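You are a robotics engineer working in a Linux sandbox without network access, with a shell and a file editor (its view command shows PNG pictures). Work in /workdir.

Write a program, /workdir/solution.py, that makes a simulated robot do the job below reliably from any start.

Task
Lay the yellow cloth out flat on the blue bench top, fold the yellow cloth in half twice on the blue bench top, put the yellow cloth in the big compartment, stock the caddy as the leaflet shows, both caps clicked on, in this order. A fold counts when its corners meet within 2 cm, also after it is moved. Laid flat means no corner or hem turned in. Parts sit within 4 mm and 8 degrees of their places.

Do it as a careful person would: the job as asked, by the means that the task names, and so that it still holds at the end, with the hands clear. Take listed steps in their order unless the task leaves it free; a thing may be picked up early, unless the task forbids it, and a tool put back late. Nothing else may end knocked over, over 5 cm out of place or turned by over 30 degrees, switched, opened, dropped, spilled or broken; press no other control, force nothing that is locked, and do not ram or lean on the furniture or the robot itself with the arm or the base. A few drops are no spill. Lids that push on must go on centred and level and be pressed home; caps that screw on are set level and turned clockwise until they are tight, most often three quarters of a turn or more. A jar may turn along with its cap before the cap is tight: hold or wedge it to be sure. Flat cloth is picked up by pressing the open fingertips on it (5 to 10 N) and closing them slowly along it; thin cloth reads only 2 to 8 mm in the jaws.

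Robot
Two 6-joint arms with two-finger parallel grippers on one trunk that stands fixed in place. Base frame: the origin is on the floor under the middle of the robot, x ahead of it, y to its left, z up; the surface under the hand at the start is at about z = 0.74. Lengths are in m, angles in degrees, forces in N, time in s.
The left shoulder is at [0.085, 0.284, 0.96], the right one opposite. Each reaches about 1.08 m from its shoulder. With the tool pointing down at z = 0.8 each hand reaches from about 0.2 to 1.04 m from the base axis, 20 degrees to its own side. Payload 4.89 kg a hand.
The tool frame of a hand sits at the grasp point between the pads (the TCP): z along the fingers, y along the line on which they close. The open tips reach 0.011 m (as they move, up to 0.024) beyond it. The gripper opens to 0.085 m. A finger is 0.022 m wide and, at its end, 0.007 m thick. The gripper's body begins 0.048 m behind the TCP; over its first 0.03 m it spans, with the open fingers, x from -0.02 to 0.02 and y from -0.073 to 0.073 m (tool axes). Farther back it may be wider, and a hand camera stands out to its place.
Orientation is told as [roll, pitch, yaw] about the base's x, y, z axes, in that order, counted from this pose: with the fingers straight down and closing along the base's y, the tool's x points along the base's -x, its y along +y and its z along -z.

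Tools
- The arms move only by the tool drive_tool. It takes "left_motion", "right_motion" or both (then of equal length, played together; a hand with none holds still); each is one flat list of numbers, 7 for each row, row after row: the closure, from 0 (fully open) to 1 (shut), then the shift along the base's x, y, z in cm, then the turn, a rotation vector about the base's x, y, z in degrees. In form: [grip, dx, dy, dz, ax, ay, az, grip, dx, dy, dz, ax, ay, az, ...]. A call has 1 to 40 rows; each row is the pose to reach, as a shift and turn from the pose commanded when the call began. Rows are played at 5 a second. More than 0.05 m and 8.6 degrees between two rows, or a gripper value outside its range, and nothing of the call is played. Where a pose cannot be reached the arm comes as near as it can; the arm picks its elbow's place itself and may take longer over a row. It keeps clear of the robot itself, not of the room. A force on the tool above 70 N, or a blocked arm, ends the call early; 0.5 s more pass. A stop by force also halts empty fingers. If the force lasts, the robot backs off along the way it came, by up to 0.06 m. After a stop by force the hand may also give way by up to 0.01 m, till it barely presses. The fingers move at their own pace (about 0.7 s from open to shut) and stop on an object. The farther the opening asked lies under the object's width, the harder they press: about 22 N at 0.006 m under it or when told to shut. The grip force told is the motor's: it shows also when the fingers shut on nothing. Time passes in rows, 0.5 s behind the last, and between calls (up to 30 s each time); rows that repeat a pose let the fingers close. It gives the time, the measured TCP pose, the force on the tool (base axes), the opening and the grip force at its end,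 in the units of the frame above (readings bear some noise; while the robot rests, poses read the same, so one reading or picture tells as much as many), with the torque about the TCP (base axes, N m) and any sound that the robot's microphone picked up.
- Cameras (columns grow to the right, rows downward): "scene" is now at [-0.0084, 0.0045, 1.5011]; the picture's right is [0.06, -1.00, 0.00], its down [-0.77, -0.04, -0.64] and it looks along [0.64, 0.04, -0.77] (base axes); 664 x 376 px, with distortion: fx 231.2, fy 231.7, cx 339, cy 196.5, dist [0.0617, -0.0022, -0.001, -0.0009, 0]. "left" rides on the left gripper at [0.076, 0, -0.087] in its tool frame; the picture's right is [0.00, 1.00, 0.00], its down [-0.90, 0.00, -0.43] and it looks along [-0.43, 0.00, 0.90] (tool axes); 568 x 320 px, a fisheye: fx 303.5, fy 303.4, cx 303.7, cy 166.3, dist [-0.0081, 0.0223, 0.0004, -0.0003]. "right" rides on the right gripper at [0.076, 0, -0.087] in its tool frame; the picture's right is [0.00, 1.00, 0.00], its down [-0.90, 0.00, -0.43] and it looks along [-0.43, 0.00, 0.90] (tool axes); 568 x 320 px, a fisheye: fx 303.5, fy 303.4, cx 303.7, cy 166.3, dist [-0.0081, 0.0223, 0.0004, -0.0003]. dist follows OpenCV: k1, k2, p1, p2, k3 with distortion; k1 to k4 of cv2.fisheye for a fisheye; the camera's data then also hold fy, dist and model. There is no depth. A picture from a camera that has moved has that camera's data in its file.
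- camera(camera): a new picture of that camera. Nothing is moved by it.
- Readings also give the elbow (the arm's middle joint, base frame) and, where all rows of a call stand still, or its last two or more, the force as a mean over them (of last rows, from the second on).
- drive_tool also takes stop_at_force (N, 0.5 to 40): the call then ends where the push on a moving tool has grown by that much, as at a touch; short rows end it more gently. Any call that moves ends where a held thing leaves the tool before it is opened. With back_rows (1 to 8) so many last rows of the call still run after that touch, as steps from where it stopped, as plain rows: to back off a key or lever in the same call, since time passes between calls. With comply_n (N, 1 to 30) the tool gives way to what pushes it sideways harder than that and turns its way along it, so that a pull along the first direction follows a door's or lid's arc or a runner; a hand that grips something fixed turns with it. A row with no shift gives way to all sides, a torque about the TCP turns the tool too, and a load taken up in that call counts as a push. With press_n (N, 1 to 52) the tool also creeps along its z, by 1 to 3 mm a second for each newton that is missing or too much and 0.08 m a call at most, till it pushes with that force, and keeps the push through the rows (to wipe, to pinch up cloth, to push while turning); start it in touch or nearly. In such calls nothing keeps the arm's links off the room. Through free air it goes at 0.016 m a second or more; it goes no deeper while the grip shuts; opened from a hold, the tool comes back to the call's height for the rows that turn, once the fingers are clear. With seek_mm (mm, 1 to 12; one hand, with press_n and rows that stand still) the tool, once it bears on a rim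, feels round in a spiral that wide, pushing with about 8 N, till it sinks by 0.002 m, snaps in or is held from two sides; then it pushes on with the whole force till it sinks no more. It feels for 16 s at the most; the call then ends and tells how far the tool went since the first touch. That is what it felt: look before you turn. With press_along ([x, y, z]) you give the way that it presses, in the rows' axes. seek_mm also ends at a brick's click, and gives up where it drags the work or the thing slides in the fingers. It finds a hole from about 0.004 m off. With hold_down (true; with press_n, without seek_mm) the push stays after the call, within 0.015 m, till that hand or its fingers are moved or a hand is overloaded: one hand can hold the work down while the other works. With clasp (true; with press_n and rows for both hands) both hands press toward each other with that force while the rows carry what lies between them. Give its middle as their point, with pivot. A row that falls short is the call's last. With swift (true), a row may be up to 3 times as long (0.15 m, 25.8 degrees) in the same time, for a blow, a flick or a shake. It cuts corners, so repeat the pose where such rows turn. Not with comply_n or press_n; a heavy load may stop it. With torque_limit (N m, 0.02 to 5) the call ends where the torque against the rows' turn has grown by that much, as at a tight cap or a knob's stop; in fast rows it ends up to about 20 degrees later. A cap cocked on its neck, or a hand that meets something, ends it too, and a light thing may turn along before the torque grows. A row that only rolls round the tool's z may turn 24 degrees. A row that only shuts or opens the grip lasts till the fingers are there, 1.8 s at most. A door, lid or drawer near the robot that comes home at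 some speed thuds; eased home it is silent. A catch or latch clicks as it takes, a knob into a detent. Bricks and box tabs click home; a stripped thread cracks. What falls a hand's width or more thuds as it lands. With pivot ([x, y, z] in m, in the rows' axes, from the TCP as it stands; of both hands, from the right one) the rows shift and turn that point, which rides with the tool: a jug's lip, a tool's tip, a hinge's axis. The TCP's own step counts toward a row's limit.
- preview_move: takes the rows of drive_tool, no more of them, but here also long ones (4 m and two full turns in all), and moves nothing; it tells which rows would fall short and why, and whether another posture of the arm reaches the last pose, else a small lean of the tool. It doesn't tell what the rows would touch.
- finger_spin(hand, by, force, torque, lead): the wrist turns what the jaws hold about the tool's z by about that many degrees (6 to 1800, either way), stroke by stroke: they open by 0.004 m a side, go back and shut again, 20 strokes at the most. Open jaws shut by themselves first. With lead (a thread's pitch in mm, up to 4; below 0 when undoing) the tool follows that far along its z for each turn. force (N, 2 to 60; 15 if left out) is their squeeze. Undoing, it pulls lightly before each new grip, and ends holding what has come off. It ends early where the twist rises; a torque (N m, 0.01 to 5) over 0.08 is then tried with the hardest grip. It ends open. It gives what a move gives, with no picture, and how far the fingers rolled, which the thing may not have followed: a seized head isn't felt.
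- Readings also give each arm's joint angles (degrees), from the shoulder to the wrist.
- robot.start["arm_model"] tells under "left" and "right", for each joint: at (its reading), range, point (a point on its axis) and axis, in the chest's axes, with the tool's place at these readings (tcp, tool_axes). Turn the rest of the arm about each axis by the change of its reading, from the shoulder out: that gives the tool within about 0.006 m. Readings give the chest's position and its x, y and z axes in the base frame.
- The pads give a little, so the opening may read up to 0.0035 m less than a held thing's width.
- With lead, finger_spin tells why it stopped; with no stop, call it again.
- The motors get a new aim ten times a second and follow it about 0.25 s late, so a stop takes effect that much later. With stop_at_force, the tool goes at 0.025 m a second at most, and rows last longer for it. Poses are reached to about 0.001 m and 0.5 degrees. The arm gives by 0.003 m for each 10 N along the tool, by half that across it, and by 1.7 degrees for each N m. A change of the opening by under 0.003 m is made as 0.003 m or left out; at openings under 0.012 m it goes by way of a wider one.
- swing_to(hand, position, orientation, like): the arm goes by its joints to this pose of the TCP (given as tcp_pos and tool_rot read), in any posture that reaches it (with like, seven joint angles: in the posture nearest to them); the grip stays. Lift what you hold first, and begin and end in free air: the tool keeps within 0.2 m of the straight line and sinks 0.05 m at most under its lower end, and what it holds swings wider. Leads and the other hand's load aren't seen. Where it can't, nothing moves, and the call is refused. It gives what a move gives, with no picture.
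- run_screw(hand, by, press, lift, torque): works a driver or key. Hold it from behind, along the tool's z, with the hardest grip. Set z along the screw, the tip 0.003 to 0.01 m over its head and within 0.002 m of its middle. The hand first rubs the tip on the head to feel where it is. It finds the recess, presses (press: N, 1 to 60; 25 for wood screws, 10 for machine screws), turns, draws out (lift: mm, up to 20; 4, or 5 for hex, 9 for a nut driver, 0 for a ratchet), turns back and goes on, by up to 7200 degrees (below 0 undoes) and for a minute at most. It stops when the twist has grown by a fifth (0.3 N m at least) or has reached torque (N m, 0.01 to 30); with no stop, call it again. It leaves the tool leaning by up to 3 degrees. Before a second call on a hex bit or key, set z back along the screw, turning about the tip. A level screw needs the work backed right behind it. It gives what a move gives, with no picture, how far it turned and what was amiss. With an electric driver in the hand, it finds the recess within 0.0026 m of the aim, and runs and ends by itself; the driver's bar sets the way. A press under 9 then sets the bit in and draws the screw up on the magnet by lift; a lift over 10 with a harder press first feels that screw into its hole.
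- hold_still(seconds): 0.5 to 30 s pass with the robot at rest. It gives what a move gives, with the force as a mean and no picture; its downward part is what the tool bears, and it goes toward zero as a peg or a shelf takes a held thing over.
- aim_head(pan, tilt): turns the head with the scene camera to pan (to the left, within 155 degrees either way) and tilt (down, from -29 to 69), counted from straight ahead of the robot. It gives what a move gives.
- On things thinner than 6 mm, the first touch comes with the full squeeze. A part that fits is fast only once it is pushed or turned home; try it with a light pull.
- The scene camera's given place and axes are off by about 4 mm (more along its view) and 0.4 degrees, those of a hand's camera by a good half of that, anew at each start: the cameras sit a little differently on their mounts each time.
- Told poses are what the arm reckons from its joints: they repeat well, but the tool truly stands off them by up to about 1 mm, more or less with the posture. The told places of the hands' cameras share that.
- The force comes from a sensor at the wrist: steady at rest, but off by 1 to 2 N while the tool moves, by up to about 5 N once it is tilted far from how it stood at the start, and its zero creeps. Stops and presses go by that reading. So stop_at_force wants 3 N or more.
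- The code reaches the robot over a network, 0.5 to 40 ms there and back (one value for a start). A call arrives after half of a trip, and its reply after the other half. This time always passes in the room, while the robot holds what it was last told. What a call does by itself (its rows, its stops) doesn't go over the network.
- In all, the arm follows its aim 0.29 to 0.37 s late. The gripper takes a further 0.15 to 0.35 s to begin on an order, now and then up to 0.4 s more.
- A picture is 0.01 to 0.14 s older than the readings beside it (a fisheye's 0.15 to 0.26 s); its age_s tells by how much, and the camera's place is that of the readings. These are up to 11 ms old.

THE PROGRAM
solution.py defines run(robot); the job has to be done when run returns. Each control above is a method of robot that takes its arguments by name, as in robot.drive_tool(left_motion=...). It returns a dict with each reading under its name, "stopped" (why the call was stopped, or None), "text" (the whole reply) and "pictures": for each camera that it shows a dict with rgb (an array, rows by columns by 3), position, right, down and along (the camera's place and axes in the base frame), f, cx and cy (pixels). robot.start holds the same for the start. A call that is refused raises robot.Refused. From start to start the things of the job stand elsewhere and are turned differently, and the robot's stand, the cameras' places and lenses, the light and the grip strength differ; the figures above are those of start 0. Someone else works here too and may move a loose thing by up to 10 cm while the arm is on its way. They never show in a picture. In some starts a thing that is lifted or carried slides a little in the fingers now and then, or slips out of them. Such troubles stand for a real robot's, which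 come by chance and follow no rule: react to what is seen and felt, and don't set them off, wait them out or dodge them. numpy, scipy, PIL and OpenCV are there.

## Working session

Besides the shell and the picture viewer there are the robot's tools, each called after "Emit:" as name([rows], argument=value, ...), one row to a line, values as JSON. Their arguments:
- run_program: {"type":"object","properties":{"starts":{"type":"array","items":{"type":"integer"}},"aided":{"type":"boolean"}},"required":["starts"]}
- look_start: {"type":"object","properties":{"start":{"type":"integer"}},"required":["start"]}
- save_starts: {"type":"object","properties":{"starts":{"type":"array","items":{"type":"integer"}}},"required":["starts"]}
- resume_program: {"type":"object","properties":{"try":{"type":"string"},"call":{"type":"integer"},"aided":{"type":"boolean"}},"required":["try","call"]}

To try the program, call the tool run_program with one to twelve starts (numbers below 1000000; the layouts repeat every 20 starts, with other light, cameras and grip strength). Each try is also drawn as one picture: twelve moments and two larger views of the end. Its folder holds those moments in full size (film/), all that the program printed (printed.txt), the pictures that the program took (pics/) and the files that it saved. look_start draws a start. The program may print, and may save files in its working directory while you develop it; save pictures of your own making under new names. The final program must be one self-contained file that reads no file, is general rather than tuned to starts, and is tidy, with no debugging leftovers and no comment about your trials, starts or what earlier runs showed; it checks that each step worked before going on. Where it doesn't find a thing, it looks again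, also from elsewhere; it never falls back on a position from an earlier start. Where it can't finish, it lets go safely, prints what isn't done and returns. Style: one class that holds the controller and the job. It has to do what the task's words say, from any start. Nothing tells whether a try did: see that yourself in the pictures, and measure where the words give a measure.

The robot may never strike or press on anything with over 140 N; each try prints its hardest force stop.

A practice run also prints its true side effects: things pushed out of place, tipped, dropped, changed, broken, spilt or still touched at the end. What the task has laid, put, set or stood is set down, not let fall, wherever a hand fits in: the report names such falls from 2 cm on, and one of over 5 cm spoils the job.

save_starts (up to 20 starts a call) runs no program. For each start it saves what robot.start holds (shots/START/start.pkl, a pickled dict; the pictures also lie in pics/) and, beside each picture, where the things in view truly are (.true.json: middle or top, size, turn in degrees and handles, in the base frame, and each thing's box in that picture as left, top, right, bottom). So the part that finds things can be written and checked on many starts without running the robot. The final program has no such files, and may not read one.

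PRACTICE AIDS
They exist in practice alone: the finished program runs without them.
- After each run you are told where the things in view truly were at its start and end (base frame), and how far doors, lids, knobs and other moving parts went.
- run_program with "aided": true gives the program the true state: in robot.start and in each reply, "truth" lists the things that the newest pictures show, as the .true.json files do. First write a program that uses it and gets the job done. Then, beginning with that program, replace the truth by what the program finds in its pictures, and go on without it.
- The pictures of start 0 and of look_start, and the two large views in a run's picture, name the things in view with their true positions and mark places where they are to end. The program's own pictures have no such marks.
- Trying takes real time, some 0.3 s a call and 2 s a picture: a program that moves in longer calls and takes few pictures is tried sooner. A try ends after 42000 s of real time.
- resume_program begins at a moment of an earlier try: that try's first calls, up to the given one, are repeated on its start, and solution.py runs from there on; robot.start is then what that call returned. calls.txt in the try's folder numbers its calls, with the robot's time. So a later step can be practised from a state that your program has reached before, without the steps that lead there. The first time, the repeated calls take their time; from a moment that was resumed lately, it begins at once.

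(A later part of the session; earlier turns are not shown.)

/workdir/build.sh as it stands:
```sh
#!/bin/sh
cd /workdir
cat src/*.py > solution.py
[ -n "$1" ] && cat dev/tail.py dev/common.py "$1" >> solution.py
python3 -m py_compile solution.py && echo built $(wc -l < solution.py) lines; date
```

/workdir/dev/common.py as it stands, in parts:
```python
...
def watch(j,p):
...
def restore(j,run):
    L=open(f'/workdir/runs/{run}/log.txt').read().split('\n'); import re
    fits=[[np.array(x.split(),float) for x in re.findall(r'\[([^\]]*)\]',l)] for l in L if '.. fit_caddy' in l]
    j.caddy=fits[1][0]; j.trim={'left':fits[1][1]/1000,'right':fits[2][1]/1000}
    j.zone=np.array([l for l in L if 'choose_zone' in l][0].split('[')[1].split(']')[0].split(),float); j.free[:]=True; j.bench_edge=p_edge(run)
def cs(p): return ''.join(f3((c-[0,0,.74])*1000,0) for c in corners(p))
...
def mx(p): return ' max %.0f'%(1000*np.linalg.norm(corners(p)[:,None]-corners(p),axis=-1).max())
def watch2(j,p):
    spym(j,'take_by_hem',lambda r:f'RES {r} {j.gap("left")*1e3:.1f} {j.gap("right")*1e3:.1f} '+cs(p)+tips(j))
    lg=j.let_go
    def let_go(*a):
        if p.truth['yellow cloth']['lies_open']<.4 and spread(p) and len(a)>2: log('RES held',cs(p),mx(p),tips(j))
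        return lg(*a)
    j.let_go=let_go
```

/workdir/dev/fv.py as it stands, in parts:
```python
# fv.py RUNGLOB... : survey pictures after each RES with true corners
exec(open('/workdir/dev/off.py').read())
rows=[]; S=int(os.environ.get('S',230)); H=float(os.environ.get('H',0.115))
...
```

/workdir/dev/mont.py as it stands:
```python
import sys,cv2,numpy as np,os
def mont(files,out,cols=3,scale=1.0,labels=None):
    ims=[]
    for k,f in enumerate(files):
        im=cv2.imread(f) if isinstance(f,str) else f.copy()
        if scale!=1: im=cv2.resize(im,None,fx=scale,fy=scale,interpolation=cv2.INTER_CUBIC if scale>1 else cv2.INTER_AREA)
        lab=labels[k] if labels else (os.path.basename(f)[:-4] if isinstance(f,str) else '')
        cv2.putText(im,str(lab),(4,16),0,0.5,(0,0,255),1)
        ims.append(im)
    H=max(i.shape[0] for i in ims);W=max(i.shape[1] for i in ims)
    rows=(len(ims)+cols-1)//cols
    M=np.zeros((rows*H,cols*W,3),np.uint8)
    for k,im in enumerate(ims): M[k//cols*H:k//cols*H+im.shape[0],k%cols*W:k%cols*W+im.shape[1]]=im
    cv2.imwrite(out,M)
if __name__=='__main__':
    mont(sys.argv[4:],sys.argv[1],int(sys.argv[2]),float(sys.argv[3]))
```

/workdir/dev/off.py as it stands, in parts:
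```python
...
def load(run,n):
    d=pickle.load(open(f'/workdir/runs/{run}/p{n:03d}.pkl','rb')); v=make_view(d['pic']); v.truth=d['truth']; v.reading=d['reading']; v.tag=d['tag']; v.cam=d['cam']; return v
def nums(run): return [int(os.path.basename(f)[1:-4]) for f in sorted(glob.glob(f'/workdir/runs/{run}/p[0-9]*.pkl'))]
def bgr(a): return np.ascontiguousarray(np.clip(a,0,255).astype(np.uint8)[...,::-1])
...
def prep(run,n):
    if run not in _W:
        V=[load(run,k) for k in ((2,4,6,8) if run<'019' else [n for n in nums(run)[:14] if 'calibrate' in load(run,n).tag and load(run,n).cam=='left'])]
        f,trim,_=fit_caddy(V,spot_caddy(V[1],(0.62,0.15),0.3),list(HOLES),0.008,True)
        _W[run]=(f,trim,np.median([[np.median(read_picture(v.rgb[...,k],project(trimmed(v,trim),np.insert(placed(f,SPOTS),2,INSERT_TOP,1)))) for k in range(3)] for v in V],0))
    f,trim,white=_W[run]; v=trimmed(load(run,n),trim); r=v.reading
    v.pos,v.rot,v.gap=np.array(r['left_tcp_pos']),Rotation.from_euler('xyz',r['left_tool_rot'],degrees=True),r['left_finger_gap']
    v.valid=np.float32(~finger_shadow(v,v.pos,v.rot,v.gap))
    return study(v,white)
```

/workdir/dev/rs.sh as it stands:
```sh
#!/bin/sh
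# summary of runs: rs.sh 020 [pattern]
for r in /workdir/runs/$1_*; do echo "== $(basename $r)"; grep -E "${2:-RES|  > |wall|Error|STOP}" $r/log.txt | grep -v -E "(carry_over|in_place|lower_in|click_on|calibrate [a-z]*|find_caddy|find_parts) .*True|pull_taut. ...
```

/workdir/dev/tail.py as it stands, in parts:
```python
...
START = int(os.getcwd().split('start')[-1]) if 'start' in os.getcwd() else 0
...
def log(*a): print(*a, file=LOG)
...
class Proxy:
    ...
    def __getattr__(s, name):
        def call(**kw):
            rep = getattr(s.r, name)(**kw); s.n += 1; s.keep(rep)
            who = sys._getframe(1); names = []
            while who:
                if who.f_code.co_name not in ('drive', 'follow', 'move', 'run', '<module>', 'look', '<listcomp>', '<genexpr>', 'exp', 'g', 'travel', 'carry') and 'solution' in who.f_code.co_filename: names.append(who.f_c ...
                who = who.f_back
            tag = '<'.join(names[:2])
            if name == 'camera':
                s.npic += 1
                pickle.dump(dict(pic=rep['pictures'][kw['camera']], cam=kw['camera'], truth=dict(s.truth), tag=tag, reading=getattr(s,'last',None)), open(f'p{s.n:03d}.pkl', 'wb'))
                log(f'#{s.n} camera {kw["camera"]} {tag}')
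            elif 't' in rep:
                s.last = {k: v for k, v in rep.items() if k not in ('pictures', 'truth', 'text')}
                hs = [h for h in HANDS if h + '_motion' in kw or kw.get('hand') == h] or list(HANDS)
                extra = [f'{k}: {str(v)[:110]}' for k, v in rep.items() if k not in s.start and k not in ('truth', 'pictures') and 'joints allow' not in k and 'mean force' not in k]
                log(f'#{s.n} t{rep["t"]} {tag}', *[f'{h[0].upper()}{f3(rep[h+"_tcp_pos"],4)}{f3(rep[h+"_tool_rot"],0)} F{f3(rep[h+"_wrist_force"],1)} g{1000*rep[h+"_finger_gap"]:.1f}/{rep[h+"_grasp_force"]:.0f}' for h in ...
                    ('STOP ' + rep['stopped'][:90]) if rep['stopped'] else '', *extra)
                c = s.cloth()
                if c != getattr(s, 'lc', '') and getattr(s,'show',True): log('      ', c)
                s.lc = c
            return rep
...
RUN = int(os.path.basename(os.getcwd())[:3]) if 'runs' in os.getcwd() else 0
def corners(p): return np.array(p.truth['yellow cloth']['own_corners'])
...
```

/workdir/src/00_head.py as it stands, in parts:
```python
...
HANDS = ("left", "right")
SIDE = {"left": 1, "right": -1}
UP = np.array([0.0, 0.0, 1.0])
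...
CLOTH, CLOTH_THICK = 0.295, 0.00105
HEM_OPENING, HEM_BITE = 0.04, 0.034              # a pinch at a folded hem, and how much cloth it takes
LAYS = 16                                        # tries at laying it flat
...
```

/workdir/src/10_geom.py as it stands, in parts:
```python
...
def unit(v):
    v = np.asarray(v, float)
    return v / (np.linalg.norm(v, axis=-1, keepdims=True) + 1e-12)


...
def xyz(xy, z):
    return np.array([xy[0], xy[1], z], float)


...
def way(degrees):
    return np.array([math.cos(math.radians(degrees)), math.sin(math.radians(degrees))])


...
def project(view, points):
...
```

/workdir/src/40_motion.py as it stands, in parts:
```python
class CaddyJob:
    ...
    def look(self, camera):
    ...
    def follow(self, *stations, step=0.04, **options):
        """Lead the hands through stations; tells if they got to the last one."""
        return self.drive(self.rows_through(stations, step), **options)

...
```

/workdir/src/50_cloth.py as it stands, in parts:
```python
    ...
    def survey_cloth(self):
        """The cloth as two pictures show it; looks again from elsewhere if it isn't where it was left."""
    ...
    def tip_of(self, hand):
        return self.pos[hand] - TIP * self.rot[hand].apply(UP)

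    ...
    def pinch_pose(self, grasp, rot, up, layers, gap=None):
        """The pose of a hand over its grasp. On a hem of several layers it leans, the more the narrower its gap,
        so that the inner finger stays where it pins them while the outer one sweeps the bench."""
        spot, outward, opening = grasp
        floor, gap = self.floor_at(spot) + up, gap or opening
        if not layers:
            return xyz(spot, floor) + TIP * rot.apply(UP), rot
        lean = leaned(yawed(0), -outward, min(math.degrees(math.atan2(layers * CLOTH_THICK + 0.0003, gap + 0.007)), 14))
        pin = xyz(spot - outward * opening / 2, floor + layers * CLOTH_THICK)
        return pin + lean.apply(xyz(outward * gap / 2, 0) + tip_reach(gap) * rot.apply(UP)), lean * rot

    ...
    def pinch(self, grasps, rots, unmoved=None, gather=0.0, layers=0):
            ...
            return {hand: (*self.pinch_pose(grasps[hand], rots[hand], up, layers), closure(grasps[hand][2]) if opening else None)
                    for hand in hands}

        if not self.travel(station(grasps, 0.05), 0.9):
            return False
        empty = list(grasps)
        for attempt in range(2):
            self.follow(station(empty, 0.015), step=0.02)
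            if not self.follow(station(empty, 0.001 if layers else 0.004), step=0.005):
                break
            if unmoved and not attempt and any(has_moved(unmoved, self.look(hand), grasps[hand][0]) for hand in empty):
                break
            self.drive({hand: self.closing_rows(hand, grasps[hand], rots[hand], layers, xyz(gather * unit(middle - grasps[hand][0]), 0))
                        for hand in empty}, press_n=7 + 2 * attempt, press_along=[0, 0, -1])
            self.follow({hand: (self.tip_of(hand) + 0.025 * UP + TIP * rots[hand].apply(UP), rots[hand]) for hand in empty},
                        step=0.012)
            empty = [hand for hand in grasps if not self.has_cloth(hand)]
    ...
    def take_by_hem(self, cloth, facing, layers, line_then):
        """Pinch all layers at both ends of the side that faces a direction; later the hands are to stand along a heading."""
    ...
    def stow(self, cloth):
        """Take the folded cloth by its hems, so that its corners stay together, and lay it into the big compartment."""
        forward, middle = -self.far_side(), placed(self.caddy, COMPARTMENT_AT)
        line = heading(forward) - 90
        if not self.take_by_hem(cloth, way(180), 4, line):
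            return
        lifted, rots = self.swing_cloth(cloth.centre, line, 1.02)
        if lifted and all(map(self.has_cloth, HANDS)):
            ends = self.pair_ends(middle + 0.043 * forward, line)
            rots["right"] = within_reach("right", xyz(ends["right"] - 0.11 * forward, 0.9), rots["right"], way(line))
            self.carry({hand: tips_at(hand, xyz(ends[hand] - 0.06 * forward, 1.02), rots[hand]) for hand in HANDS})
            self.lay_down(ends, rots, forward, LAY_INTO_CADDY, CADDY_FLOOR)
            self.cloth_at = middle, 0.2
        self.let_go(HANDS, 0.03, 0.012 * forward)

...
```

View /workdir/tmp/a.png

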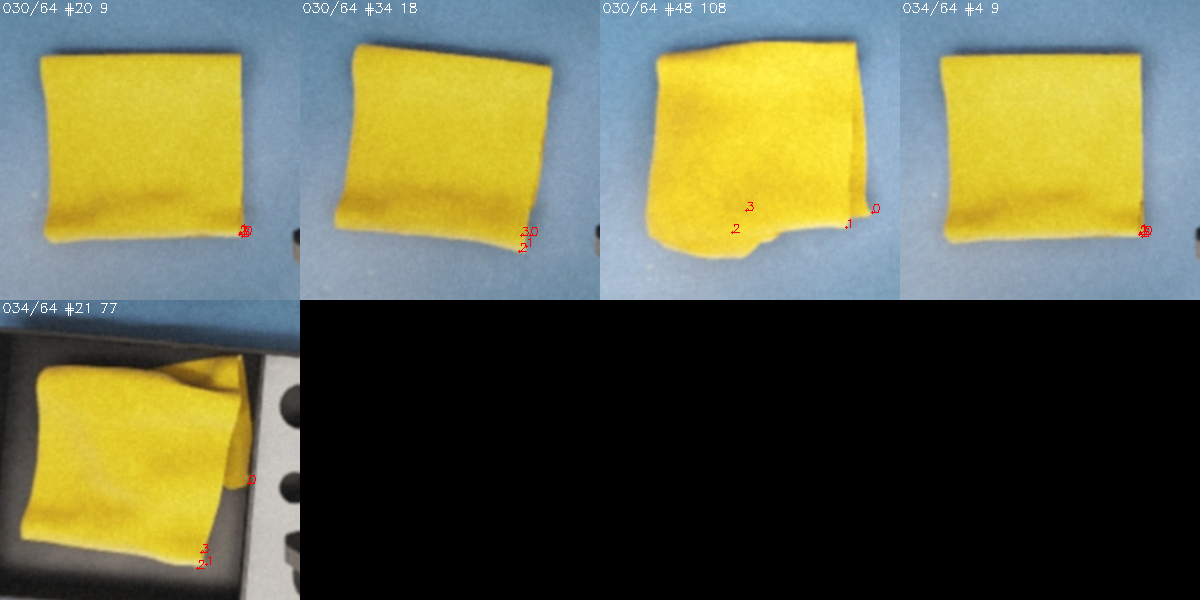

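```bash
cd /workdir && ls runs/027_start43 | head -20; grep -n "LAY_OVER" runs/02[78]_start*/*.py 2>/dev/null | head -5; grep -n "far_side" -A6 src/60_stock.py | head -30; python3 - <<'E'
import glob,json,pickle,numpy as np
for s in range(20):
    fs=glob.glob(f'/workdir/shots/{s}/pics/*scene*.true.json') or glob.glob(f'/workdir/shots/{s}/**/*.true.json',recursive=True)
    T=json.load(open(fs[0])); T=T if isinstance(T,list) else T.get('things',T)
    d={t['name']:t for t in T}
    if s==0: print(list(d)); print(d['blue bench top'])
    b=d['blue bench top']; c=[t for n,t in d.items() if 'caddy' in n][0]; tr=[t for n,t in d.items() if 'tray' in n]
    print(s,'bench',np.round(b['top'],2),b.get('size'),b.get('yaw',b.get('turn')),'caddy',np.round(c['centre'][:2],2),c.get('yaw'),'tray',tr and np.round(tr[0]['centre'][:2],2))
E
```

```text
calls.txt
film
film.png
log.txt
p002.pkl
p004.pkl
p008.pkl
p009.pkl
p018.pkl
p020.pkl
p024.pkl
p025.pkl
p034.pkl
p036.pkl
p040.pkl
p041.pkl
p051.pkl
p053.pkl
pics
printed.txt
runs/027_start43/solution.py:32:LAY_OVER_EDGE = ((0.265, 0.165, 10), (0.265, 0.04, 30), (0.21, 0.018, 30), (0.03, 0.013, 0), (0, 0.009, 0))
runs/027_start43/solution.py:33:LAY_OVER_RIM = ((0.165, 0.19, 0), (0.165, 0.132, 0), (0.118, 0.12, 0), (0.083, 0.097, 0), (0.06, 0.064, 0), (0.04, 0.033, 0),
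runs/027_start43/solution.py:1186:        laid = lifted and all(map(self.has_cloth, HANDS)) and self.lay_down(self.pair_ends(end, 90), rots, way(0), LAY_OVER_EDGE)
runs/027_start43/solution.py:1219:        self.carry({hand: tips_at(hand, xyz(ends[hand] - LAY_OVER_RIM[0][0] * forward, 1.03), rots[hand]) for hand in HANDS})
runs/027_start43/solution.py:1220:        laid = self.lay_down(ends, rots, forward, LAY_OVER_RIM, CADDY_FLOOR)
40:    def far_side(self):
41-        """The direction across the caddy that leads away from the robot."""
42-        side = way(self.caddy[2] + 90)
43-        return side * np.sign(side @ self.caddy[:2])
44-
45-    def floor_at(self, spot):
46-        """The height of what a part would stand on."""
--
74:        far, middle = self.far_side(), self.caddy[:2]
75-        front = middle - 0.19 * far
76-        rounds = [[(front + across(far) * aside - far * back, height) for aside, back, height in stands] for stands in (
77-            ((-0.19, 0.03, 0.24), (-0.06, 0.06, 0.24), (0.06, 0.02, 0.24), (0.19, 0.06, 0.24)),
78-            ((0.3, 0.04, 0.3), (0.12, 0.09, 0.2), (0.0, -0.03, 0.2), (-0.12, 0.09, 0.2), (-0.3, 0.04, 0.3)),
79-            ((-0.35, -0.17, 0.3), (-0.15, -0.13, 0.3), (0.0, -0.17, 0.3), (0.15, -0.13, 0.3), (0.35, -0.17, 0.3)))]
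80-        for name in names:
--
110:        far = self.far_side()
111-        points += [[xyz(self.caddy[:2] + far * (0.12 + 0.37 * up) + across(far) * aside, BENCH_Z + up)
112-                    for up in np.arange(0.09, 0.28, 0.02) for aside in np.arange(-0.3, 0.31, 0.02)]]
113-        return np.vstack(points)
114-
115-    # ------------------------------------------------------------ stocking the caddy
116-
['yellow cloth', 'blue bench top', 'big compartment', 'cleaning caddy', 'spray bottle', 'dust puffer', 'gel pot', 'key brush', 'swab tube', 'spray cap', 'swab tube cap', 'caddy leaflet', 'stock tray']
{'name': 'blue bench top', 'top': [0.78, 0.32, 0.74], 'size': [1.54, 0.78], 'yaw': -90.0}
0 bench [0.78 0.32 0.74] [1.54, 0.78] -90.0 caddy [0.64 0.23] -91.0 tray [0.47 0.25]
1 bench [0.68 0.17 0.74] [1.54, 0.78] -90.0 caddy [0.56 0.11] -93.0 tray [0.38 0.1 ]
2 bench [0.83 0.27 0.74] [1.54, 0.78] -90.0 caddy [0.7 0.2] -90.0 tray [0.52 0.2 ]
3 bench [0.68 0.27 0.74] [1.54, 0.78] -90.0 caddy [0.54 0.22] -92.0 tray []
4 bench [0.73 0.17 0.74] [1.54, 0.78] -90.0 caddy [0.61 0.09] -95.0 tray [0.42 0.1 ]
5 bench [0.83 0.32 0.74] [1.54, 0.78] -90.0 caddy [0.71 0.25] -94.0 tray [0.53 0.26]
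6 bench [0.73 0.27 0.74] [1.54, 0.78] -90.0 caddy [0.61 0.18] -99.0 tray [0.42 0.2 ]
7 bench [0.78 0.17 0.74] [1.54, 0.78] -90.0 caddy [0.64 0.1 ] -86.0 tray [0.47 0.1 ]
8 bench [0.78 0.17 0.74] [1.54, 0.78] -90.0 caddy [0.66 0.12] -92.0 tray [0.47 0.1 ]
9 bench [0.78 0.17 0.74] [1.54, 0.78] -90.0 caddy [0.66 0.11] -86.0 tray [0.47 0.1 ]
10 bench [0.68 0.27 0.74] [1.54, 0.78] -90.0 caddy [0.55 0.2 ] -85.0 tray [0.37 0.2 ]
11 bench [0.73 0.22 0.74] [1.54, 0.78] -90.0 caddy [0.6  0.15] -94.0 tray [0.42 0.15]
12 bench [0.73 0.17 0.74] [1.54, 0.78] -90.0 caddy [0.58 0.11] -90.0 tray [0.4 0.1]
13 bench [0.78 0.32 0.74] [1.54, 0.78] -90.0 caddy [0.65 0.26] -93.0 tray [0.47 0.26]
14 bench [0.78 0.17 0.74] [1.54, 0.78] -90.0 caddy [0.64 0.08] -91.0 tray [0.47 0.1 ]
15 bench [0.83 0.22 0.74] [1.54, 0.78] -90.0 caddy [0.71 0.14] -81.0 tray [0.52 0.15]
16 bench [0.73 0.37 0.74] [1.54, 0.78] -90.0 caddy [0.61 0.31] -88.0 tray [0.43 0.31]
17 bench [0.68 0.27 0.74] [1.54, 0.78] -90.0 caddy [0.57 0.22] 88.0 tray [0.37 0.2 ]
18 bench [0.78 0.27 0.74] [1.54, 0.78] -90.0 caddy [0.65 0.22] -90.0 tray [0.47 0.2 ]
19 bench [0.73 0.32 0.74] [1.54, 0.78] -90.0 caddy [0.61 0.24] -93.0 tray [0.42 0.25]
```

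```bash
cd /workdir && sed -n 32,35p runs/027_start43/solution.py; sed -n 1205,1226p runs/027_start43/solution.py; dev/rs.sh 027 'RES|hang' 200; sed -n 1,72p src/60_stock.py
```

```text
LAY_OVER_EDGE = ((0.265, 0.165, 10), (0.265, 0.04, 30), (0.21, 0.018, 30), (0.03, 0.013, 0), (0, 0.009, 0))
LAY_OVER_RIM = ((0.165, 0.19, 0), (0.165, 0.132, 0), (0.118, 0.12, 0), (0.083, 0.097, 0), (0.06, 0.064, 0), (0.04, 0.033, 0),
                (0.015, 0.014, 0), (0, 0.009, 0))

        for hand, corner in zip(HANDS, (left, right)):
            spot = corner - SIDE[hand] * 0.017 * line
            out, aside = seen_from(np.r_[spot, heading(line) - 90], cloth.edge).T
            grasps[hand] = spot - across(line) * (out[np.abs(aside) < 0.011].max() - 0.016), across(line), 0.044
        forward = self.far_side()
        rots = self.pinch_turns(grasps, wrap(heading(forward) + 90 - heading(line)))
        if not rots or not self.pinch(grasps, rots, 9, unmoved=cloth):
            return False
        end, line = placed(self.caddy, COMPARTMENT_AT) + 0.06 * forward, heading(forward) + 90
        lifted, rots = self.swing_cloth(cloth.centre, line, 1.03)
        if not (lifted and all(map(self.has_cloth, HANDS))):
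            end, forward = self.zone, way(line - 90)
        ends = self.pair_ends(end, line)
        rots["right"] = within_reach("right", xyz(ends["right"], 0.85), rots["right"], way(line))
        self.carry({hand: tips_at(hand, xyz(ends[hand] - LAY_OVER_RIM[0][0] * forward, 1.03), rots[hand]) for hand in HANDS})
        laid = self.lay_down(ends, rots, forward, LAY_OVER_RIM, CADDY_FLOOR)
        self.let_go(HANDS, 0.022)
        self.cloth_at = end - 0.06 * forward, 0.2
        return laid

    # ------------------------------------------------------------ looking at the caddy and the parts

== 027_start43
RES hang [404 -363 32][403 -67 31][407 -65 35][425 -357 34]
RES True [366 -363 3][365 -68 4][367 -66 3][366 -361 1]
RES hang [412 -285 48][392 -292 49][393 -292 47][402 -285 46]
RES True [386 -289 1][377 -293 6][376 -293 4][386 -292 3]
RES hang [439 228 155][429 226 173][430 243 160][440 243 159]
RES True [476 232 9][483 226 15][471 239 15][472 240 11]

    # ------------------------------------------------------------ looking at the caddy and the parts

    def empty_holes(self):
        return [name for name in HOLES if name not in self.stocked]

    def view_from(self, hand, spot, height, yaw=0.0):
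        """A picture with the hand upright, so high over the bench that a spot shows above the fingertips."""
        pos = xyz(spot + way(yaw) * (0.076 - 0.17 * (height + 0.087)), BENCH_Z + height)
        self.travel({hand: (pos, within_reach(hand, pos, yawed(yaw)), 0.0)}, 0.94)
        return self.look(hand)

    def find_caddy(self):
        """Look for the caddy with the head, then with the left hand, and measure it from close by."""
        spots = [(x, y) for x in (0.55, 0.75) for y in (0.15, 0.4, -0.1)]
        rough = self.caddy if self.caddy is not None else spot_caddy(self.look("scene"), (0.65, 0.1), (0.35, 0.6))
        for spot in ([] if rough is None else [placed(rough, INSERT_AT)]) + spots:
            view = self.view_from("left", np.array(spot), 0.3)
            rough = spot_caddy(view, spot, 0.25)
            if rough is None:
                continue
            view = self.view_from("left", placed(rough, INSERT_AT), 0.22)
            frame, _, share = fit_caddy([view], rough, self.empty_holes(), 0.008)
            if share > 0.4:
                self.caddy = frame
                return True
        return False

    def calibrate(self, hand):
        """Learn how a hand's camera sits, from pictures of the insert's holes at several heights and yaws."""
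        views = [self.view_from(hand, placed(self.caddy, INSERT_AT), *stand) for stand in CALIBRATION_STANDS[hand]]
        frame, trim, share = fit_caddy(views, self.caddy, self.empty_holes(), 0.008, calibrate=True)
        if share > 0.6:
            self.trim[hand] = self.trim[hand] + trim
            if hand == "left":
                self.caddy = frame
                self.white = np.median([insert_colour(trimmed(view, trim), frame) for view in views], 0)
        return share > 0.6

    def far_side(self):
        """The direction across the caddy that leads away from the robot."""
        side = way(self.caddy[2] + 90)
        return side * np.sign(side @ self.caddy[:2])

    def floor_at(self, spot):
        """The height of what a part would stand on."""
        for frame, middle, half, z in ((self.caddy, INSERT_AT, INSERT_HALF, INSERT_TOP),
                                       (self.caddy, (0, 0), CADDY_HALF, CADDY_FLOOR + 0.008),
                                       (self.tray, (0, 0), TRAY_HALF, TRAY_FLOOR)):
            if frame is not None and (np.abs(seen_from(frame, spot) - middle) < half).all():
                return z
        return BENCH_Z

    def locate(self, name, views, grid):
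        """The likeliest pose of a part that doesn't clash with the others, and its likeness."""
        part = PARTS[name]

        def fits(height, count, fit):
            spots = colour_peaks(views, part.colour, grid, TRAY_FLOOR + height, radius_at(part, part.mark), count)
            found = [fit(spot, self.floor_at(spot)) for spot in spots]
            return [(pose, score) for pose, score in found if not any(
                dist(middle_of(part, pose)[:2], middle_of(PARTS[other], known)[:2]) < 0.4 * (part.width + PARTS[other].width)
                for other, known in self.parts.items())]

        found = fits(part.mark, 8, lambda spot, z: settle(views, part, (xyz(spot, z), UP), 0.004 + part.width / 3))
        best = max([score for _, score in found], default=0)
        if best < (0.65 if name in CAP_SEATS else 0.42):
            lying = fits(part.width / 2, 4, lambda spot, z: settle_lying(views, part, spot, z))
            found += [(pose, score) for pose, score in lying if score > 0.42]
        return max(found, key=lambda fit: fit[1], default=(None, 0))

    def find_parts(self, names):
```

```bash
cd /workdir && python3 - <<'E'
import re
p='src/00_head.py'; s=open(p).read()
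s=re.sub(r'LAY_INTO_CADDY = .*\n','''LAY_INTO_CADDY = ((0.158, 0.18, 20), (0.158, 0.125, 20), (0.122, 0.113, 15), (0.088, 0.09, 10), (0.06, 0.06, 5), (0.038, 0.033, 0),
                  (0.014, 0.015, 0), (0, 0.011, 0))
''',s)
s=s.replace('HEM_OPENING, HEM_BITE = 0.04, 0.034 ','HEM_OPENING, HEM_BITE = 0.042, 0.035')
open(p,'w').write(s)
p='src/50_cloth.py'; s=open(p).read()
s=s.replace('''On a hem of several layers it leans, the more the narrower its gap,
        so that the inner finger stays where it pins them while the outer one sweeps the bench."""''','''At a side of several layers it leans, so that the outer finger
        sweeps the bench while the inner one stays where it pins them."""''')
s=s.replace("min(math.degrees(math.atan2(layers * CLOTH_THICK + 0.0003, gap + 0.007)), 14))","math.degrees(math.atan2(layers * CLOTH_THICK + 0.0011, opening)))")
s=s.replace("0.001 if layers else 0.004","0.0025 if layers else 0.004")
s=s.replace("if not self.take_by_hem(cloth, way(180), 4, line):","if not self.take_by_hem(cloth, way(90), 4, line):")
s=s.replace('xyz(ends["right"] - 0.11 * forward, 0.9)','xyz(ends["right"] - 0.05 * forward, 0.85)')
open(p,'w').write(s)
E
sed -i 's/ F{f3(rep\[h+"_wrist_force"\],1)}/ F{f3(rep[h+"_wrist_force"],1)} T{f3(rep[h+"_ft_torque"],2)}/' dev/tail.py
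cat > dev/x22.py <<'E'
def exp(j, p):
    p.show=False; restore(j,'028_start%d'%START); watch(j,p); watch2(j,p)
    j.cloth_at=corners(p).mean(0)[:2]+[.07,.07],.2
    c=j.survey_cloth(); d=j.drive
    def drive(rows,**o):
        if 'press_n' in o and len(rows['right'])>10:
            for a,b in ((0,3),(3,7),(7,11)):
                base={h:rows[h][max(a-1,0)][1] for h in rows}
                d({h:[(g,j.pos[h]+q-base[h],r) for g,q,r in rows[h][a:b]] for h in rows},**o); log('   ',cs(p))
            base={h:rows[h][10][1] for h in rows}
            return d({h:[(g,j.pos[h]+q-base[h],r) for g,q,r in rows[h][11:]] for h in rows},**o)
        return d(rows,**o)
    j.drive=drive
    j.stow(c); log('RES stowed',cs(p),mx(p)); j.survey_cloth()
E
./build.sh dev/x22.py
```

```text
built 1763 lines
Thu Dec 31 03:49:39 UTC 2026
```

Emit:
resume_program(try="030_start64", call=104, aided=true)

```text
start 64: the program ran to its end; ended at 286 s after 24 calls; force stops 0; side effects: none; picture: runs/035_start64/film.png
truly, at the start (base frame, m): yellow cloth middle [0.591, -0.251, 0.76], its own corners [[0.5, -0.308, 0.741], [0.6, -0.264, 0.741], [0.653, -0.13, 0.743], [0.588, -0.314, 0.741]], 21% lying open; blue bench top top [0.73, 0.17, 0.74], turned -90.0 degrees; big compartment top [0.615, 0.149, 0.748], turned -95.0 degrees; cleaning caddy middle [0.609, 0.09, 0.756], turned -95.0 degrees; spray bottle middle [0.406, 0.206, 0.794], turned 85.0 degrees; dust puffer middle [0.418, 0.142, 0.8], turned -90.0 degrees; gel pot middle [0.418, -0.046, 0.766], turned -90.0 degrees; key brush middle [0.361, 0.064, 0.781], turned -87.0 degrees; swab tube middle [0.434, 0.082, 0.783], turned -13.0 degrees; spray cap middle [0.361, 0.135, 0.752], turned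 -90.0 degrees; swab tube cap middle [0.418, 0.007, 0.752], turned -90.0 degrees; caddy leaflet middle [0.869, 0.153, 0.873], turned -88.0 degrees; stock tray middle [0.418, 0.1, 0.746], turned -90.0 degrees
truly, at the end (base frame, m): yellow cloth middle [0.646, 0.176, 0.764], its own corners [[0.678, 0.257, 0.741], [0.678, 0.064, 0.754], [0.678, 0.057, 0.751], [0.718, 0.233, 0.749]], 31% lying open; blue bench top top [0.73, 0.17, 0.74], turned -90.0 degrees; big compartment top [0.615, 0.149, 0.748], turned -95.0 degrees; cleaning caddy middle [0.609, 0.09, 0.756], turned -95.0 degrees; spray bottle middle [0.406, 0.206, 0.794], turned 85.0 degrees; dust puffer middle [0.418, 0.142, 0.8], turned -90.0 degrees; gel pot middle [0.418, -0.046, 0.766], turned -90.0 degrees; key brush middle [0.361, 0.064, 0.781], turned -87.0 degrees; swab tube middle [0.434, 0.082, 0.783], turned -13.0 degrees; spray cap middle [0.361, 0.135, 0.752], turned -90.0 degrees; swab tube cap middle [0.418, 0.007, 0.752], turned -90.0 degrees; caddy leaflet middle [0.869, 0.153, 0.873], turned -88.0 degrees; stock tray middle [0.418, 0.1, 0.746], turned -90.0 degrees; orange staff t-shirt middle [0.727, 0.797, 0.788], its own corners (two of the hem, then the upper outer ends) [[0.736, 0.703, 0.748], [0.708, 0.807, 0.746], [0.857, 0.717, 0.756], [0.668, 0.728, 0.745]], the middle of its top edge [0.76, 0.908, 0.748], 12% lying open
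```

```bash
cd /workdir && cut -c1-250 runs/035_start64/log.txt; S=300 N=4 python3 dev/fv.py 035
```

```text
#1 t235.1 view_cloth<survey_cloth R[0.4233 -0.4170 0.9584][0 26 -90] F[1.9 1.4 -1.0] T[-0.10 0.27 0.10] g85.2/0 
#2 camera right view_cloth<survey_cloth
#3 t237.0 view_cloth<survey_cloth R[0.5290 -0.4132 0.9586][0 26 -90] F[1.6 0.7 -0.8] T[-0.04 0.23 0.07] g85.2/0 
#4 camera right view_cloth<survey_cloth
  > survey_cloth -> 0.25 [148 140 152 143] wavy 3.6 blunt 1.9 u 12.89 | [9 7 3 2 8 6] z[1 9 7 2] open 0.25
#5 t243.8 pinch<take_by_hem L[0.5333 -0.2438 0.8135][8 -12 179] F[-0.6 -0.6 0.4] T[0.10 -0.08 0.02] g42.0/0 R[0.4193 -0.2461 0.8139][-7 0 1] F[-0.4 -0.1 1.3] T[0.02 -0.06 0.02] g42.4/0 
#6 t244.8 pinch<take_by_hem L[0.5330 -0.2439 0.7783][8 -12 179] F[-0.4 -0.8 0.2] T[0.11 -0.07 0.01] g42.0/0 R[0.4193 -0.2459 0.7787][-7 0 1] F[-1.1 -1.0 1.0] T[0.14 -0.17 0.04] g42.4/0 
#7 t246.1 pinch<take_by_hem L[0.5334 -0.2439 0.7673][8 -12 179] F[-0.3 -0.9 2.6] T[0.12 -0.04 0.02] g42.0/1 R[0.4191 -0.2458 0.7666][-7 0 1] F[-0.4 0.0 1.2] T[0.01 -0.07 0.03] g42.4/0 
#8 camera left pinch<take_by_hem
   .. has_moved False 0.0s
#9 camera right pinch<take_by_hem
   .. has_moved False 0.0s
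#10 t248.0 pinch<take_by_hem L[0.5336 -0.2432 0.7672][7 -12 180] F[-1.4 1.9 7.6] T[0.39 -0.05 0.05] g40.0/2 R[0.4194 -0.2457 0.7655][-7 0 1] F[-1.8 0.1 6.7] T[0.22 -0.12 0.04] g38.8/1 
    [404 -386 1][405 -383 10][404 -382 8][402 -384 2]
#11 t249.6 pinch<take_by_hem L[0.5338 -0.2460 0.7676][7 -12 180] F[-0.6 2.5 6.7] T[0.26 -0.09 0.04] g32.0/1 R[0.4196 -0.2483 0.7658][-7 0 1] F[-0.1 3.0 6.2] T[0.10 -0.07 0.01] g32.0/1 
    [404 -385 1][406 -382 11][405 -381 8][403 -383 2]
#12 t252.1 pinch<take_by_hem L[0.5338 -0.2499 0.7678][8 -12 179] F[-0.9 2.6 7.2] T[0.18 -0.10 0.04] g25.2/2 R[0.4197 -0.2531 0.7662][-8 -0 1] F[-1.4 -1.1 8.3] T[-0.08 -0.07 0.02] g22.4/2 
    [404 -385 1][405 -382 11][405 -381 8][403 -383 2]
#13 t257.3 pinch<take_by_hem L[0.5336 -0.2619 0.7676][8 -12 179] F[-1.4 1.6 7.2] T[0.01 0.02 0.02] g2.0/33 R[0.4207 -0.2633 0.7675][-7 -0 1] F[1.2 1.2 5.8] T[0.01 0.06 -0.02] g10.4/30 
#14 t258.6 pinch<take_by_hem L[0.5339 -0.2647 0.7904][-0 -12 -179] F[-1.6 -0.2 0.6] T[0.00 0.01 0.01] g2.0/32 R[0.4202 -0.2669 0.7902][0 0 1] F[1.0 -0.5 -0.7] T[0.05 -0.08 0.01] g9.2/28 
  > pinch -> True 2.0 9.2
  > take_by_hem -> RES True 2.0 9.2 [406 -386 1][408 -383 11][406 -382 9][404 -384 2] tips [529 -265 27][421 -267 27]
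#15 t262.8 swing_cloth<stow L[0.4807 -0.2543 1.0436][-0 -12 -95] F[-0.4 -4.2 0.4] T[0.09 0.01 -0.03] g2.0/33 R[0.4698 -0.3667 1.0439][0 0 85] F[-0.1 2.5 -0.2] T[0.14 -0.05 -0.05] g2.8/33 
#16 t266.9 stow L[0.6368 0.2056 1.0430][-1 -12 -95] F[-1.3 -5.8 -0.2] T[0.04 -0.10 0.00] g2.0/32 R[0.6256 0.0929 1.0435][0 0 85] F[0.9 4.1 0.4] T[0.17 0.05 -0.04] g2.8/33 
#17 t268.5 lay_down<stow L[0.7263 0.1974 0.9503][20 -12 -99] F[-1.8 -6.1 0.8] T[0.14 -0.10 0.10] g2.0/33 R[0.7154 0.0847 0.9509][-20 0 85] F[0.7 4.3 0.8] T[0.10 0.09 0.01] g2.8/33 
#18 t273.9 lay_down<stow L[0.5775 0.2114 0.7822][-0 -12 -95] F[-1.0 -5.1 0.3] T[0.10 -0.12 0.04] g2.0/32 R[0.5668 0.0987 0.7827][-0 0 85] F[0.8 4.4 0.9] T[0.00 -0.01 -0.02] g2.8/32 
  > lay_down -> True 2.0 2.8
RES held [684 257 1][678 69 14][678 63 12][718 232 9]  max 194  tips [577 206 19][566 98 19]
#19 t275.8 let_go<let_go L[0.5775 0.2114 0.7822][-0 -12 -95] F[-0.9 -1.0 0.3] T[0.15 -0.12 0.05] g30.0/0 R[0.5661 0.0979 0.7819][0 0 85] F[0.7 -0.3 0.6] T[0.04 0.09 0.00] g30.0/0 
#20 t277.6 let_go<let_go L[0.5655 0.2121 0.8419][-0 -12 -95] F[-0.6 -1.3 0.5] T[0.19 -0.07 0.03] g30.0/0 R[0.5537 0.0988 0.8424][0 0 85] F[0.0 -0.7 -1.0] T[0.08 0.00 -0.02] g30.0/0 
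  > stow -> None
RES stowed [678 257 1][678 64 14][678 57 11][718 233 9]  max 200
#21 t283.9 view_cloth<survey_cloth L[0.4502 0.5980 1.0501][-0 0 0] F[0.3 -0.8 0.6] T[0.11 0.05 0.01] g85.2/0 R[0.5606 0.0475 0.9584][0 26 -90] F[1.8 1.5 -1.2] T[-0.10 0.27 0.06] g84.8/0 
#22 camera right view_cloth<survey_cloth
#23 t286.4 view_cloth<survey_cloth R[0.6998 0.0610 1.0059][0 26 -90] F[2.3 1.0 -0.3] T[-0.11 0.31 0.10] g84.8/0 
#24 camera right view_cloth<survey_cloth
  > survey_cloth -> 0.34 [155 246 136 196] wavy 20.8 blunt 27.7 u 13.23 | [193 200 47 8 174 180] z[1 14 11 9] open 0.31
wall 393
```

View /workdir/runs/035_start64/film.png

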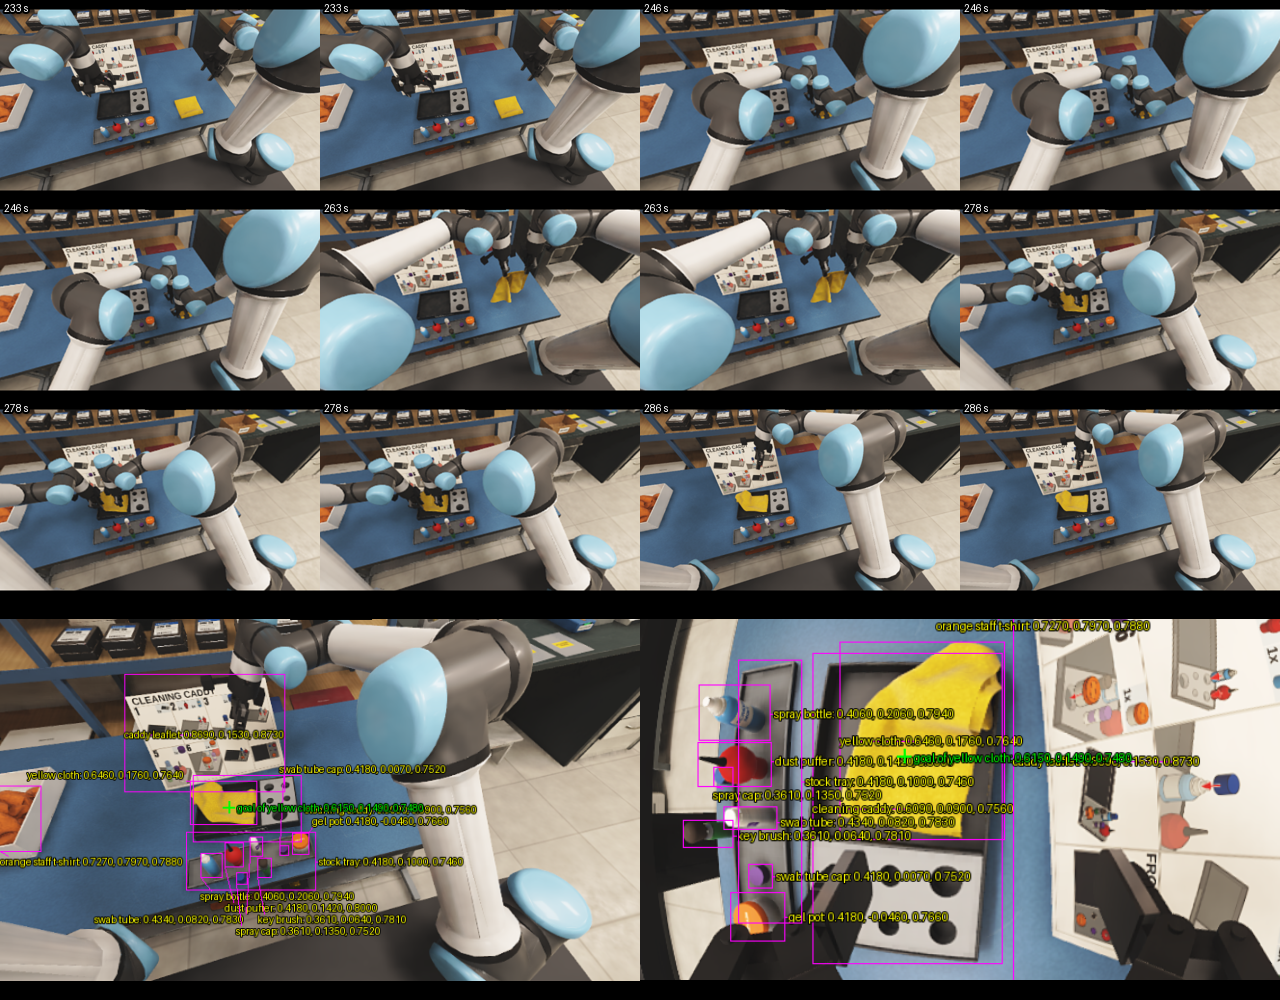

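```bash
cd /workdir && grep -E "swing_cloth|lay_down<|RES take" runs/030_start64/log.txt | cut -c1-200; grep -E "swing_cloth|lay_down<" runs/034_start64/log.txt | cut -c1-200
cat > dev/x22.py <<'E'
def exp(j, p):
    p.show=False; restore(j,'028_start%d'%START); watch(j,p); watch2(j,p)
    j.cloth_at=corners(p).mean(0)[:2]+[.07,.07],.2
    c=j.survey_cloth(); d=j.drive
    def drive(rows,**o):
        if 'press_n' in o and len(rows['right'])>10:
            for a,b in ((0,7),(7,12),(12,17),(17,99)):
                base={h:rows[h][max(a-1,0)][1] for h in rows}
                d({h:[(g,j.pos[h]+q-base[h],r) for g,q,r in rows[h][a:b]] for h in rows},**o); j.look('right'); j.look('left')
            return True
        return d(rows,**o)
    j.drive=drive
    j.take_by_hem(c,way(90),4,90); line=unit(j.tip_of('left')-j.tip_of('right'))
    j.follow({h:(j.pos[h]-SIDE[h]*.002*line,) for h in HANDS}); j.look('right'); j.look('left')
    for up in (.04,.04,.05):
        j.follow({h:(j.pos[h]+up*UP-[0,.02,0],) for h in HANDS},step=.015); j.look('right'); j.look('left'); log(cs(p))
E
./build.sh dev/x22.py
```

```text
RES take True len 0.300 gap 7.2 4.0 [410 -459 3][416 -195 27][410 -196 25][409 -456 1]  tips [542 -195 24][427 -195 28]
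#10 t206.6 swing_cloth L[0.4606 -0.2568 1.0531][4 0 -90] F[-0.3 -0.2 0.4] g6.4/6 R[0.4604 -0.3804 1.0521][-4 -20 91] F[0.8 1.7 -0.8] g3.6/33 
RES take True len 0.143 gap 5.6 5.6 [437 -383 22][436 -385 36][438 -381 33][436 -380 32]  tips [436 -257 28][440 -373 26]
#26 t250.9 swing_cloth L[0.6165 -0.2474 0.9614][6 -20 -92] F[-0.7 -2.0 0.3] g5.6/21 R[0.6165 -0.3721 0.9642][-6 -0 90] F[0.1 -0.1 0.2] g5.6/24 
RES take True len 0.143 gap 11.6 10.8 [469 -391 1][464 -383 16][460 -380 11][470 -384 6]  tips [593 -265 23][578 -387 26]
#40 t284.6 swing_cloth L[0.4717 -0.2486 0.9634][-6 -10 -89] F[-0.5 -0.8 0.2] g11.6/31 R[0.4713 -0.3761 0.9638][6 0 90] F[1.0 -0.6 -0.6] g10.8/31 
#12 t255.2 swing_cloth<stow L[0.4805 -0.2510 1.0426][0 -12 -96] F[-1.0 -0.4 0.8] g6.8/7 R[0.4695 -0.3701 1.0443][0 -0 84] F[-0.4 0.1 0.4] g3.6/33 
#14 t260.7 lay_down<stow L[0.6887 0.2033 0.9411][0 -12 -96] F[-0.7 -0.8 0.6] g6.8/8 R[0.6777 0.0843 0.9422][0 -0 84] F[-0.4 0.0 0.3] g3.6/33 
#15 t265.5 lay_down<stow L[0.5775 0.2142 0.7816][0 -12 -96] F[0.0 -0.5 0.1] g6.8/7 R[0.5661 0.0948 0.7834][0 -0 84] F[0.5 0.5 1.5] g3.6/33 
built 1765 lines
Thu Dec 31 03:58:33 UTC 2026
```

Emit:
resume_program(try="030_start64", call=104, aided=true)

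```text
start 64: the program ran to its end; ended at 266 s after 34 calls; force stops 0; side effects: care cloth is still touched; picture: runs/036_start64/film.png
truly, at the start (base frame, m): yellow cloth middle [0.591, -0.251, 0.76], its own corners [[0.5, -0.308, 0.741], [0.6, -0.264, 0.741], [0.653, -0.13, 0.743], [0.588, -0.314, 0.741]], 21% lying open; blue bench top top [0.73, 0.17, 0.74], turned -90.0 degrees; big compartment top [0.615, 0.149, 0.748], turned -95.0 degrees; cleaning caddy middle [0.609, 0.09, 0.756], turned -95.0 degrees; spray bottle middle [0.406, 0.206, 0.794], turned 85.0 degrees; dust puffer middle [0.418, 0.142, 0.8], turned -90.0 degrees; gel pot middle [0.418, -0.046, 0.766], turned -90.0 degrees; key brush middle [0.361, 0.064, 0.781], turned -87.0 degrees; swab tube middle [0.434, 0.082, 0.783], turned -13.0 degrees; spray cap middle [0.361, 0.135, 0.752], turned -90.0 degrees; swab tube cap middle [0.418, 0.007, 0.752], turned -90.0 degrees; caddy leaflet middle [0.869, 0.153, 0.873], turned -88.0 degrees; stock tray middle [0.418, 0.1, 0.746], turned -90.0 degrees
truly, at the end (base frame, m): yellow cloth middle [0.465, -0.325, 0.835], its own corners [[0.413, -0.322, 0.747], [0.392, -0.343, 0.786], [0.381, -0.326, 0.787], [0.388, -0.323, 0.775]], 8% lying open; blue bench top top [0.73, 0.17, 0.74], turned -90.0 degrees; big compartment top [0.615, 0.149, 0.748], turned -95.0 degrees; cleaning caddy middle [0.609, 0.09, 0.756], turned -95.0 degrees; spray bottle middle [0.406, 0.206, 0.794], turned 85.0 degrees; dust puffer middle [0.418, 0.142, 0.8], turned -90.0 degrees; gel pot middle [0.418, -0.046, 0.766], turned -90.0 degrees; key brush middle [0.361, 0.064, 0.781], turned -87.0 degrees; swab tube middle [0.434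, 0.082, 0.783], turned -13.0 degrees; spray cap middle [0.361, 0.135, 0.752], turned -90.0 degrees; swab tube cap middle [0.418, 0.007, 0.752], turned -90.0 degrees
```

```bash
cd /workdir && grep -v camera runs/036_start64/log.txt | cut -c1-200 | tail -14; cat > dev/jaw.py <<'E'
# jaw.py RUN [first] : enlarged crops round the fingertips, right hand in the top row
exec(open('/workdir/dev/off.py').read())
run=os.path.basename(glob.glob(f'/workdir/runs/{sys.argv[1]}*')[0]); first=int(sys.argv[2]); last=int(sys.argv[3]) if len(sys.argv)>3 else 999; rows={'right':[],'left':[]}; Z=2.4
for n in nums(run):
    if n<first or n>last: continue
    v=load(run,n); r=v.reading; h=v.cam; pos=np.array(r[h+'_tcp_pos']); rot=Rotation.from_euler('xyz',r[h+'_tool_rot'],degrees=True)
    c=project(v,(pos+rot.apply([-0.011,0,-.012]))[None])[0]
    im=cv2.getRectSubPix(bgr(v.rgb),(130,110),(float(c[0]),float(c[1]))); im=cv2.resize(im,None,fx=Z,fy=Z,interpolation=cv2.INTER_CUBIC)
    cv2.putText(im,f'{h[0]}{n} g{1000*r[h+"_finger_gap"]:.1f}',(2,12),0,.45,(255,255,255),1); rows[h].append(im)
ims=[];
for h in rows: ims+=rows[h]+[rows[h][0]*0]*(-len(rows[h])%5) if rows[h] else []
cv2.imwrite('/workdir/tmp/a.png',np.vstack([np.hstack(ims[i:i+5]) for i in range(0,len(ims),5)]))
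E
python3 dev/jaw.py 036 7
```

```text
#13 t250.1 pinch<take_by_hem L[0.5336 -0.2508 0.7675][8 -12 179] F[0.5 1.9 5.4] T[0.17 -0.08 0.02] g24.4/1 R[0.4195 -0.2523 0.7663][-7 -0 1] F[0.0 1.6 6.4] T[-0.10 0.07 -0.02] g23.6/1 
#16 t252.3 pinch<take_by_hem L[0.5332 -0.2560 0.7674][7 -12 179] F[-0.1 0.7 7.6] T[0.03 -0.03 0.02] g15.2/2 R[0.4201 -0.2570 0.7667][-8 0 0] F[-1.1 -0.9 7.8] T[0.10 -0.04 0.01] g15.2/2 
#19 t259.6 pinch<take_by_hem L[0.5336 -0.2623 0.7680][8 -12 180] F[-1.6 0.5 6.4] T[0.09 -0.03 0.02] g2.0/33 R[0.4206 -0.2628 0.7673][-7 -0 1] F[-0.2 1.1 7.9] T[0.10 -0.10 0.02] g10.0/31 
#22 t260.8 pinch<take_by_hem L[0.5332 -0.2649 0.7900][-0 -12 -180] F[-1.6 -0.2 0.0] T[0.01 -0.05 0.03] g2.0/33 R[0.4198 -0.2663 0.7900][0 0 1] F[0.8 -0.4 -0.1] T[0.03 -0.07 0.00] g8.8/26 
  > pinch -> True 2.0 8.8
  > take_by_hem -> RES True 2.0 8.8 [405 -385 1][406 -382 11][405 -381 9][402 -381 2] tips [528 -265 26][421 -266 26]
#23 t261.7  L[0.5319 -0.2645 0.7910][-0 -12 -180] F[-0.3 -0.1 0.3] T[0.00 -0.04 0.02] g2.0/32 R[0.4218 -0.2657 0.7900][-0 0 1] F[0.0 -0.8 -0.5] T[0.07 -0.01 0.01] g8.8/27 
#26 t263.0  L[0.5313 -0.2851 0.8301][-0 -12 -180] F[-0.1 -0.2 0.1] T[0.01 0.00 0.02] g2.0/33 R[0.4214 -0.2859 0.8302][-0 0 1] F[-0.1 0.3 0.3] T[-0.09 -0.02 0.00] g8.8/27 
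[404 -380 1][404 -379 9][403 -378 7][401 -377 2]
#29 t264.2  L[0.5313 -0.3049 0.8704][-0 -12 -180] F[-0.3 -0.2 0.0] T[0.02 -0.02 0.04] g2.0/33 R[0.4214 -0.3064 0.8699][-0 0 1] F[0.5 -0.5 0.7] T[0.03 0.08 0.01] g8.8/26 
[403 -355 1][400 -355 4][400 -353 3][399 -353 2]
#32 t265.7  L[0.5301 -0.3174 0.9071][0 -12 -180] F[0.0 -0.1 0.2] T[-0.01 0.04 0.03] g2.0/33 R[0.4212 -0.3264 0.9205][-0 0 1] F[-0.2 0.0 -0.1] T[-0.01 -0.04 -0.01] g8.8/26  left hand out of reach, appr
[413 -322 7][392 -343 46][381 -326 47][388 -323 35]
wall 226
```

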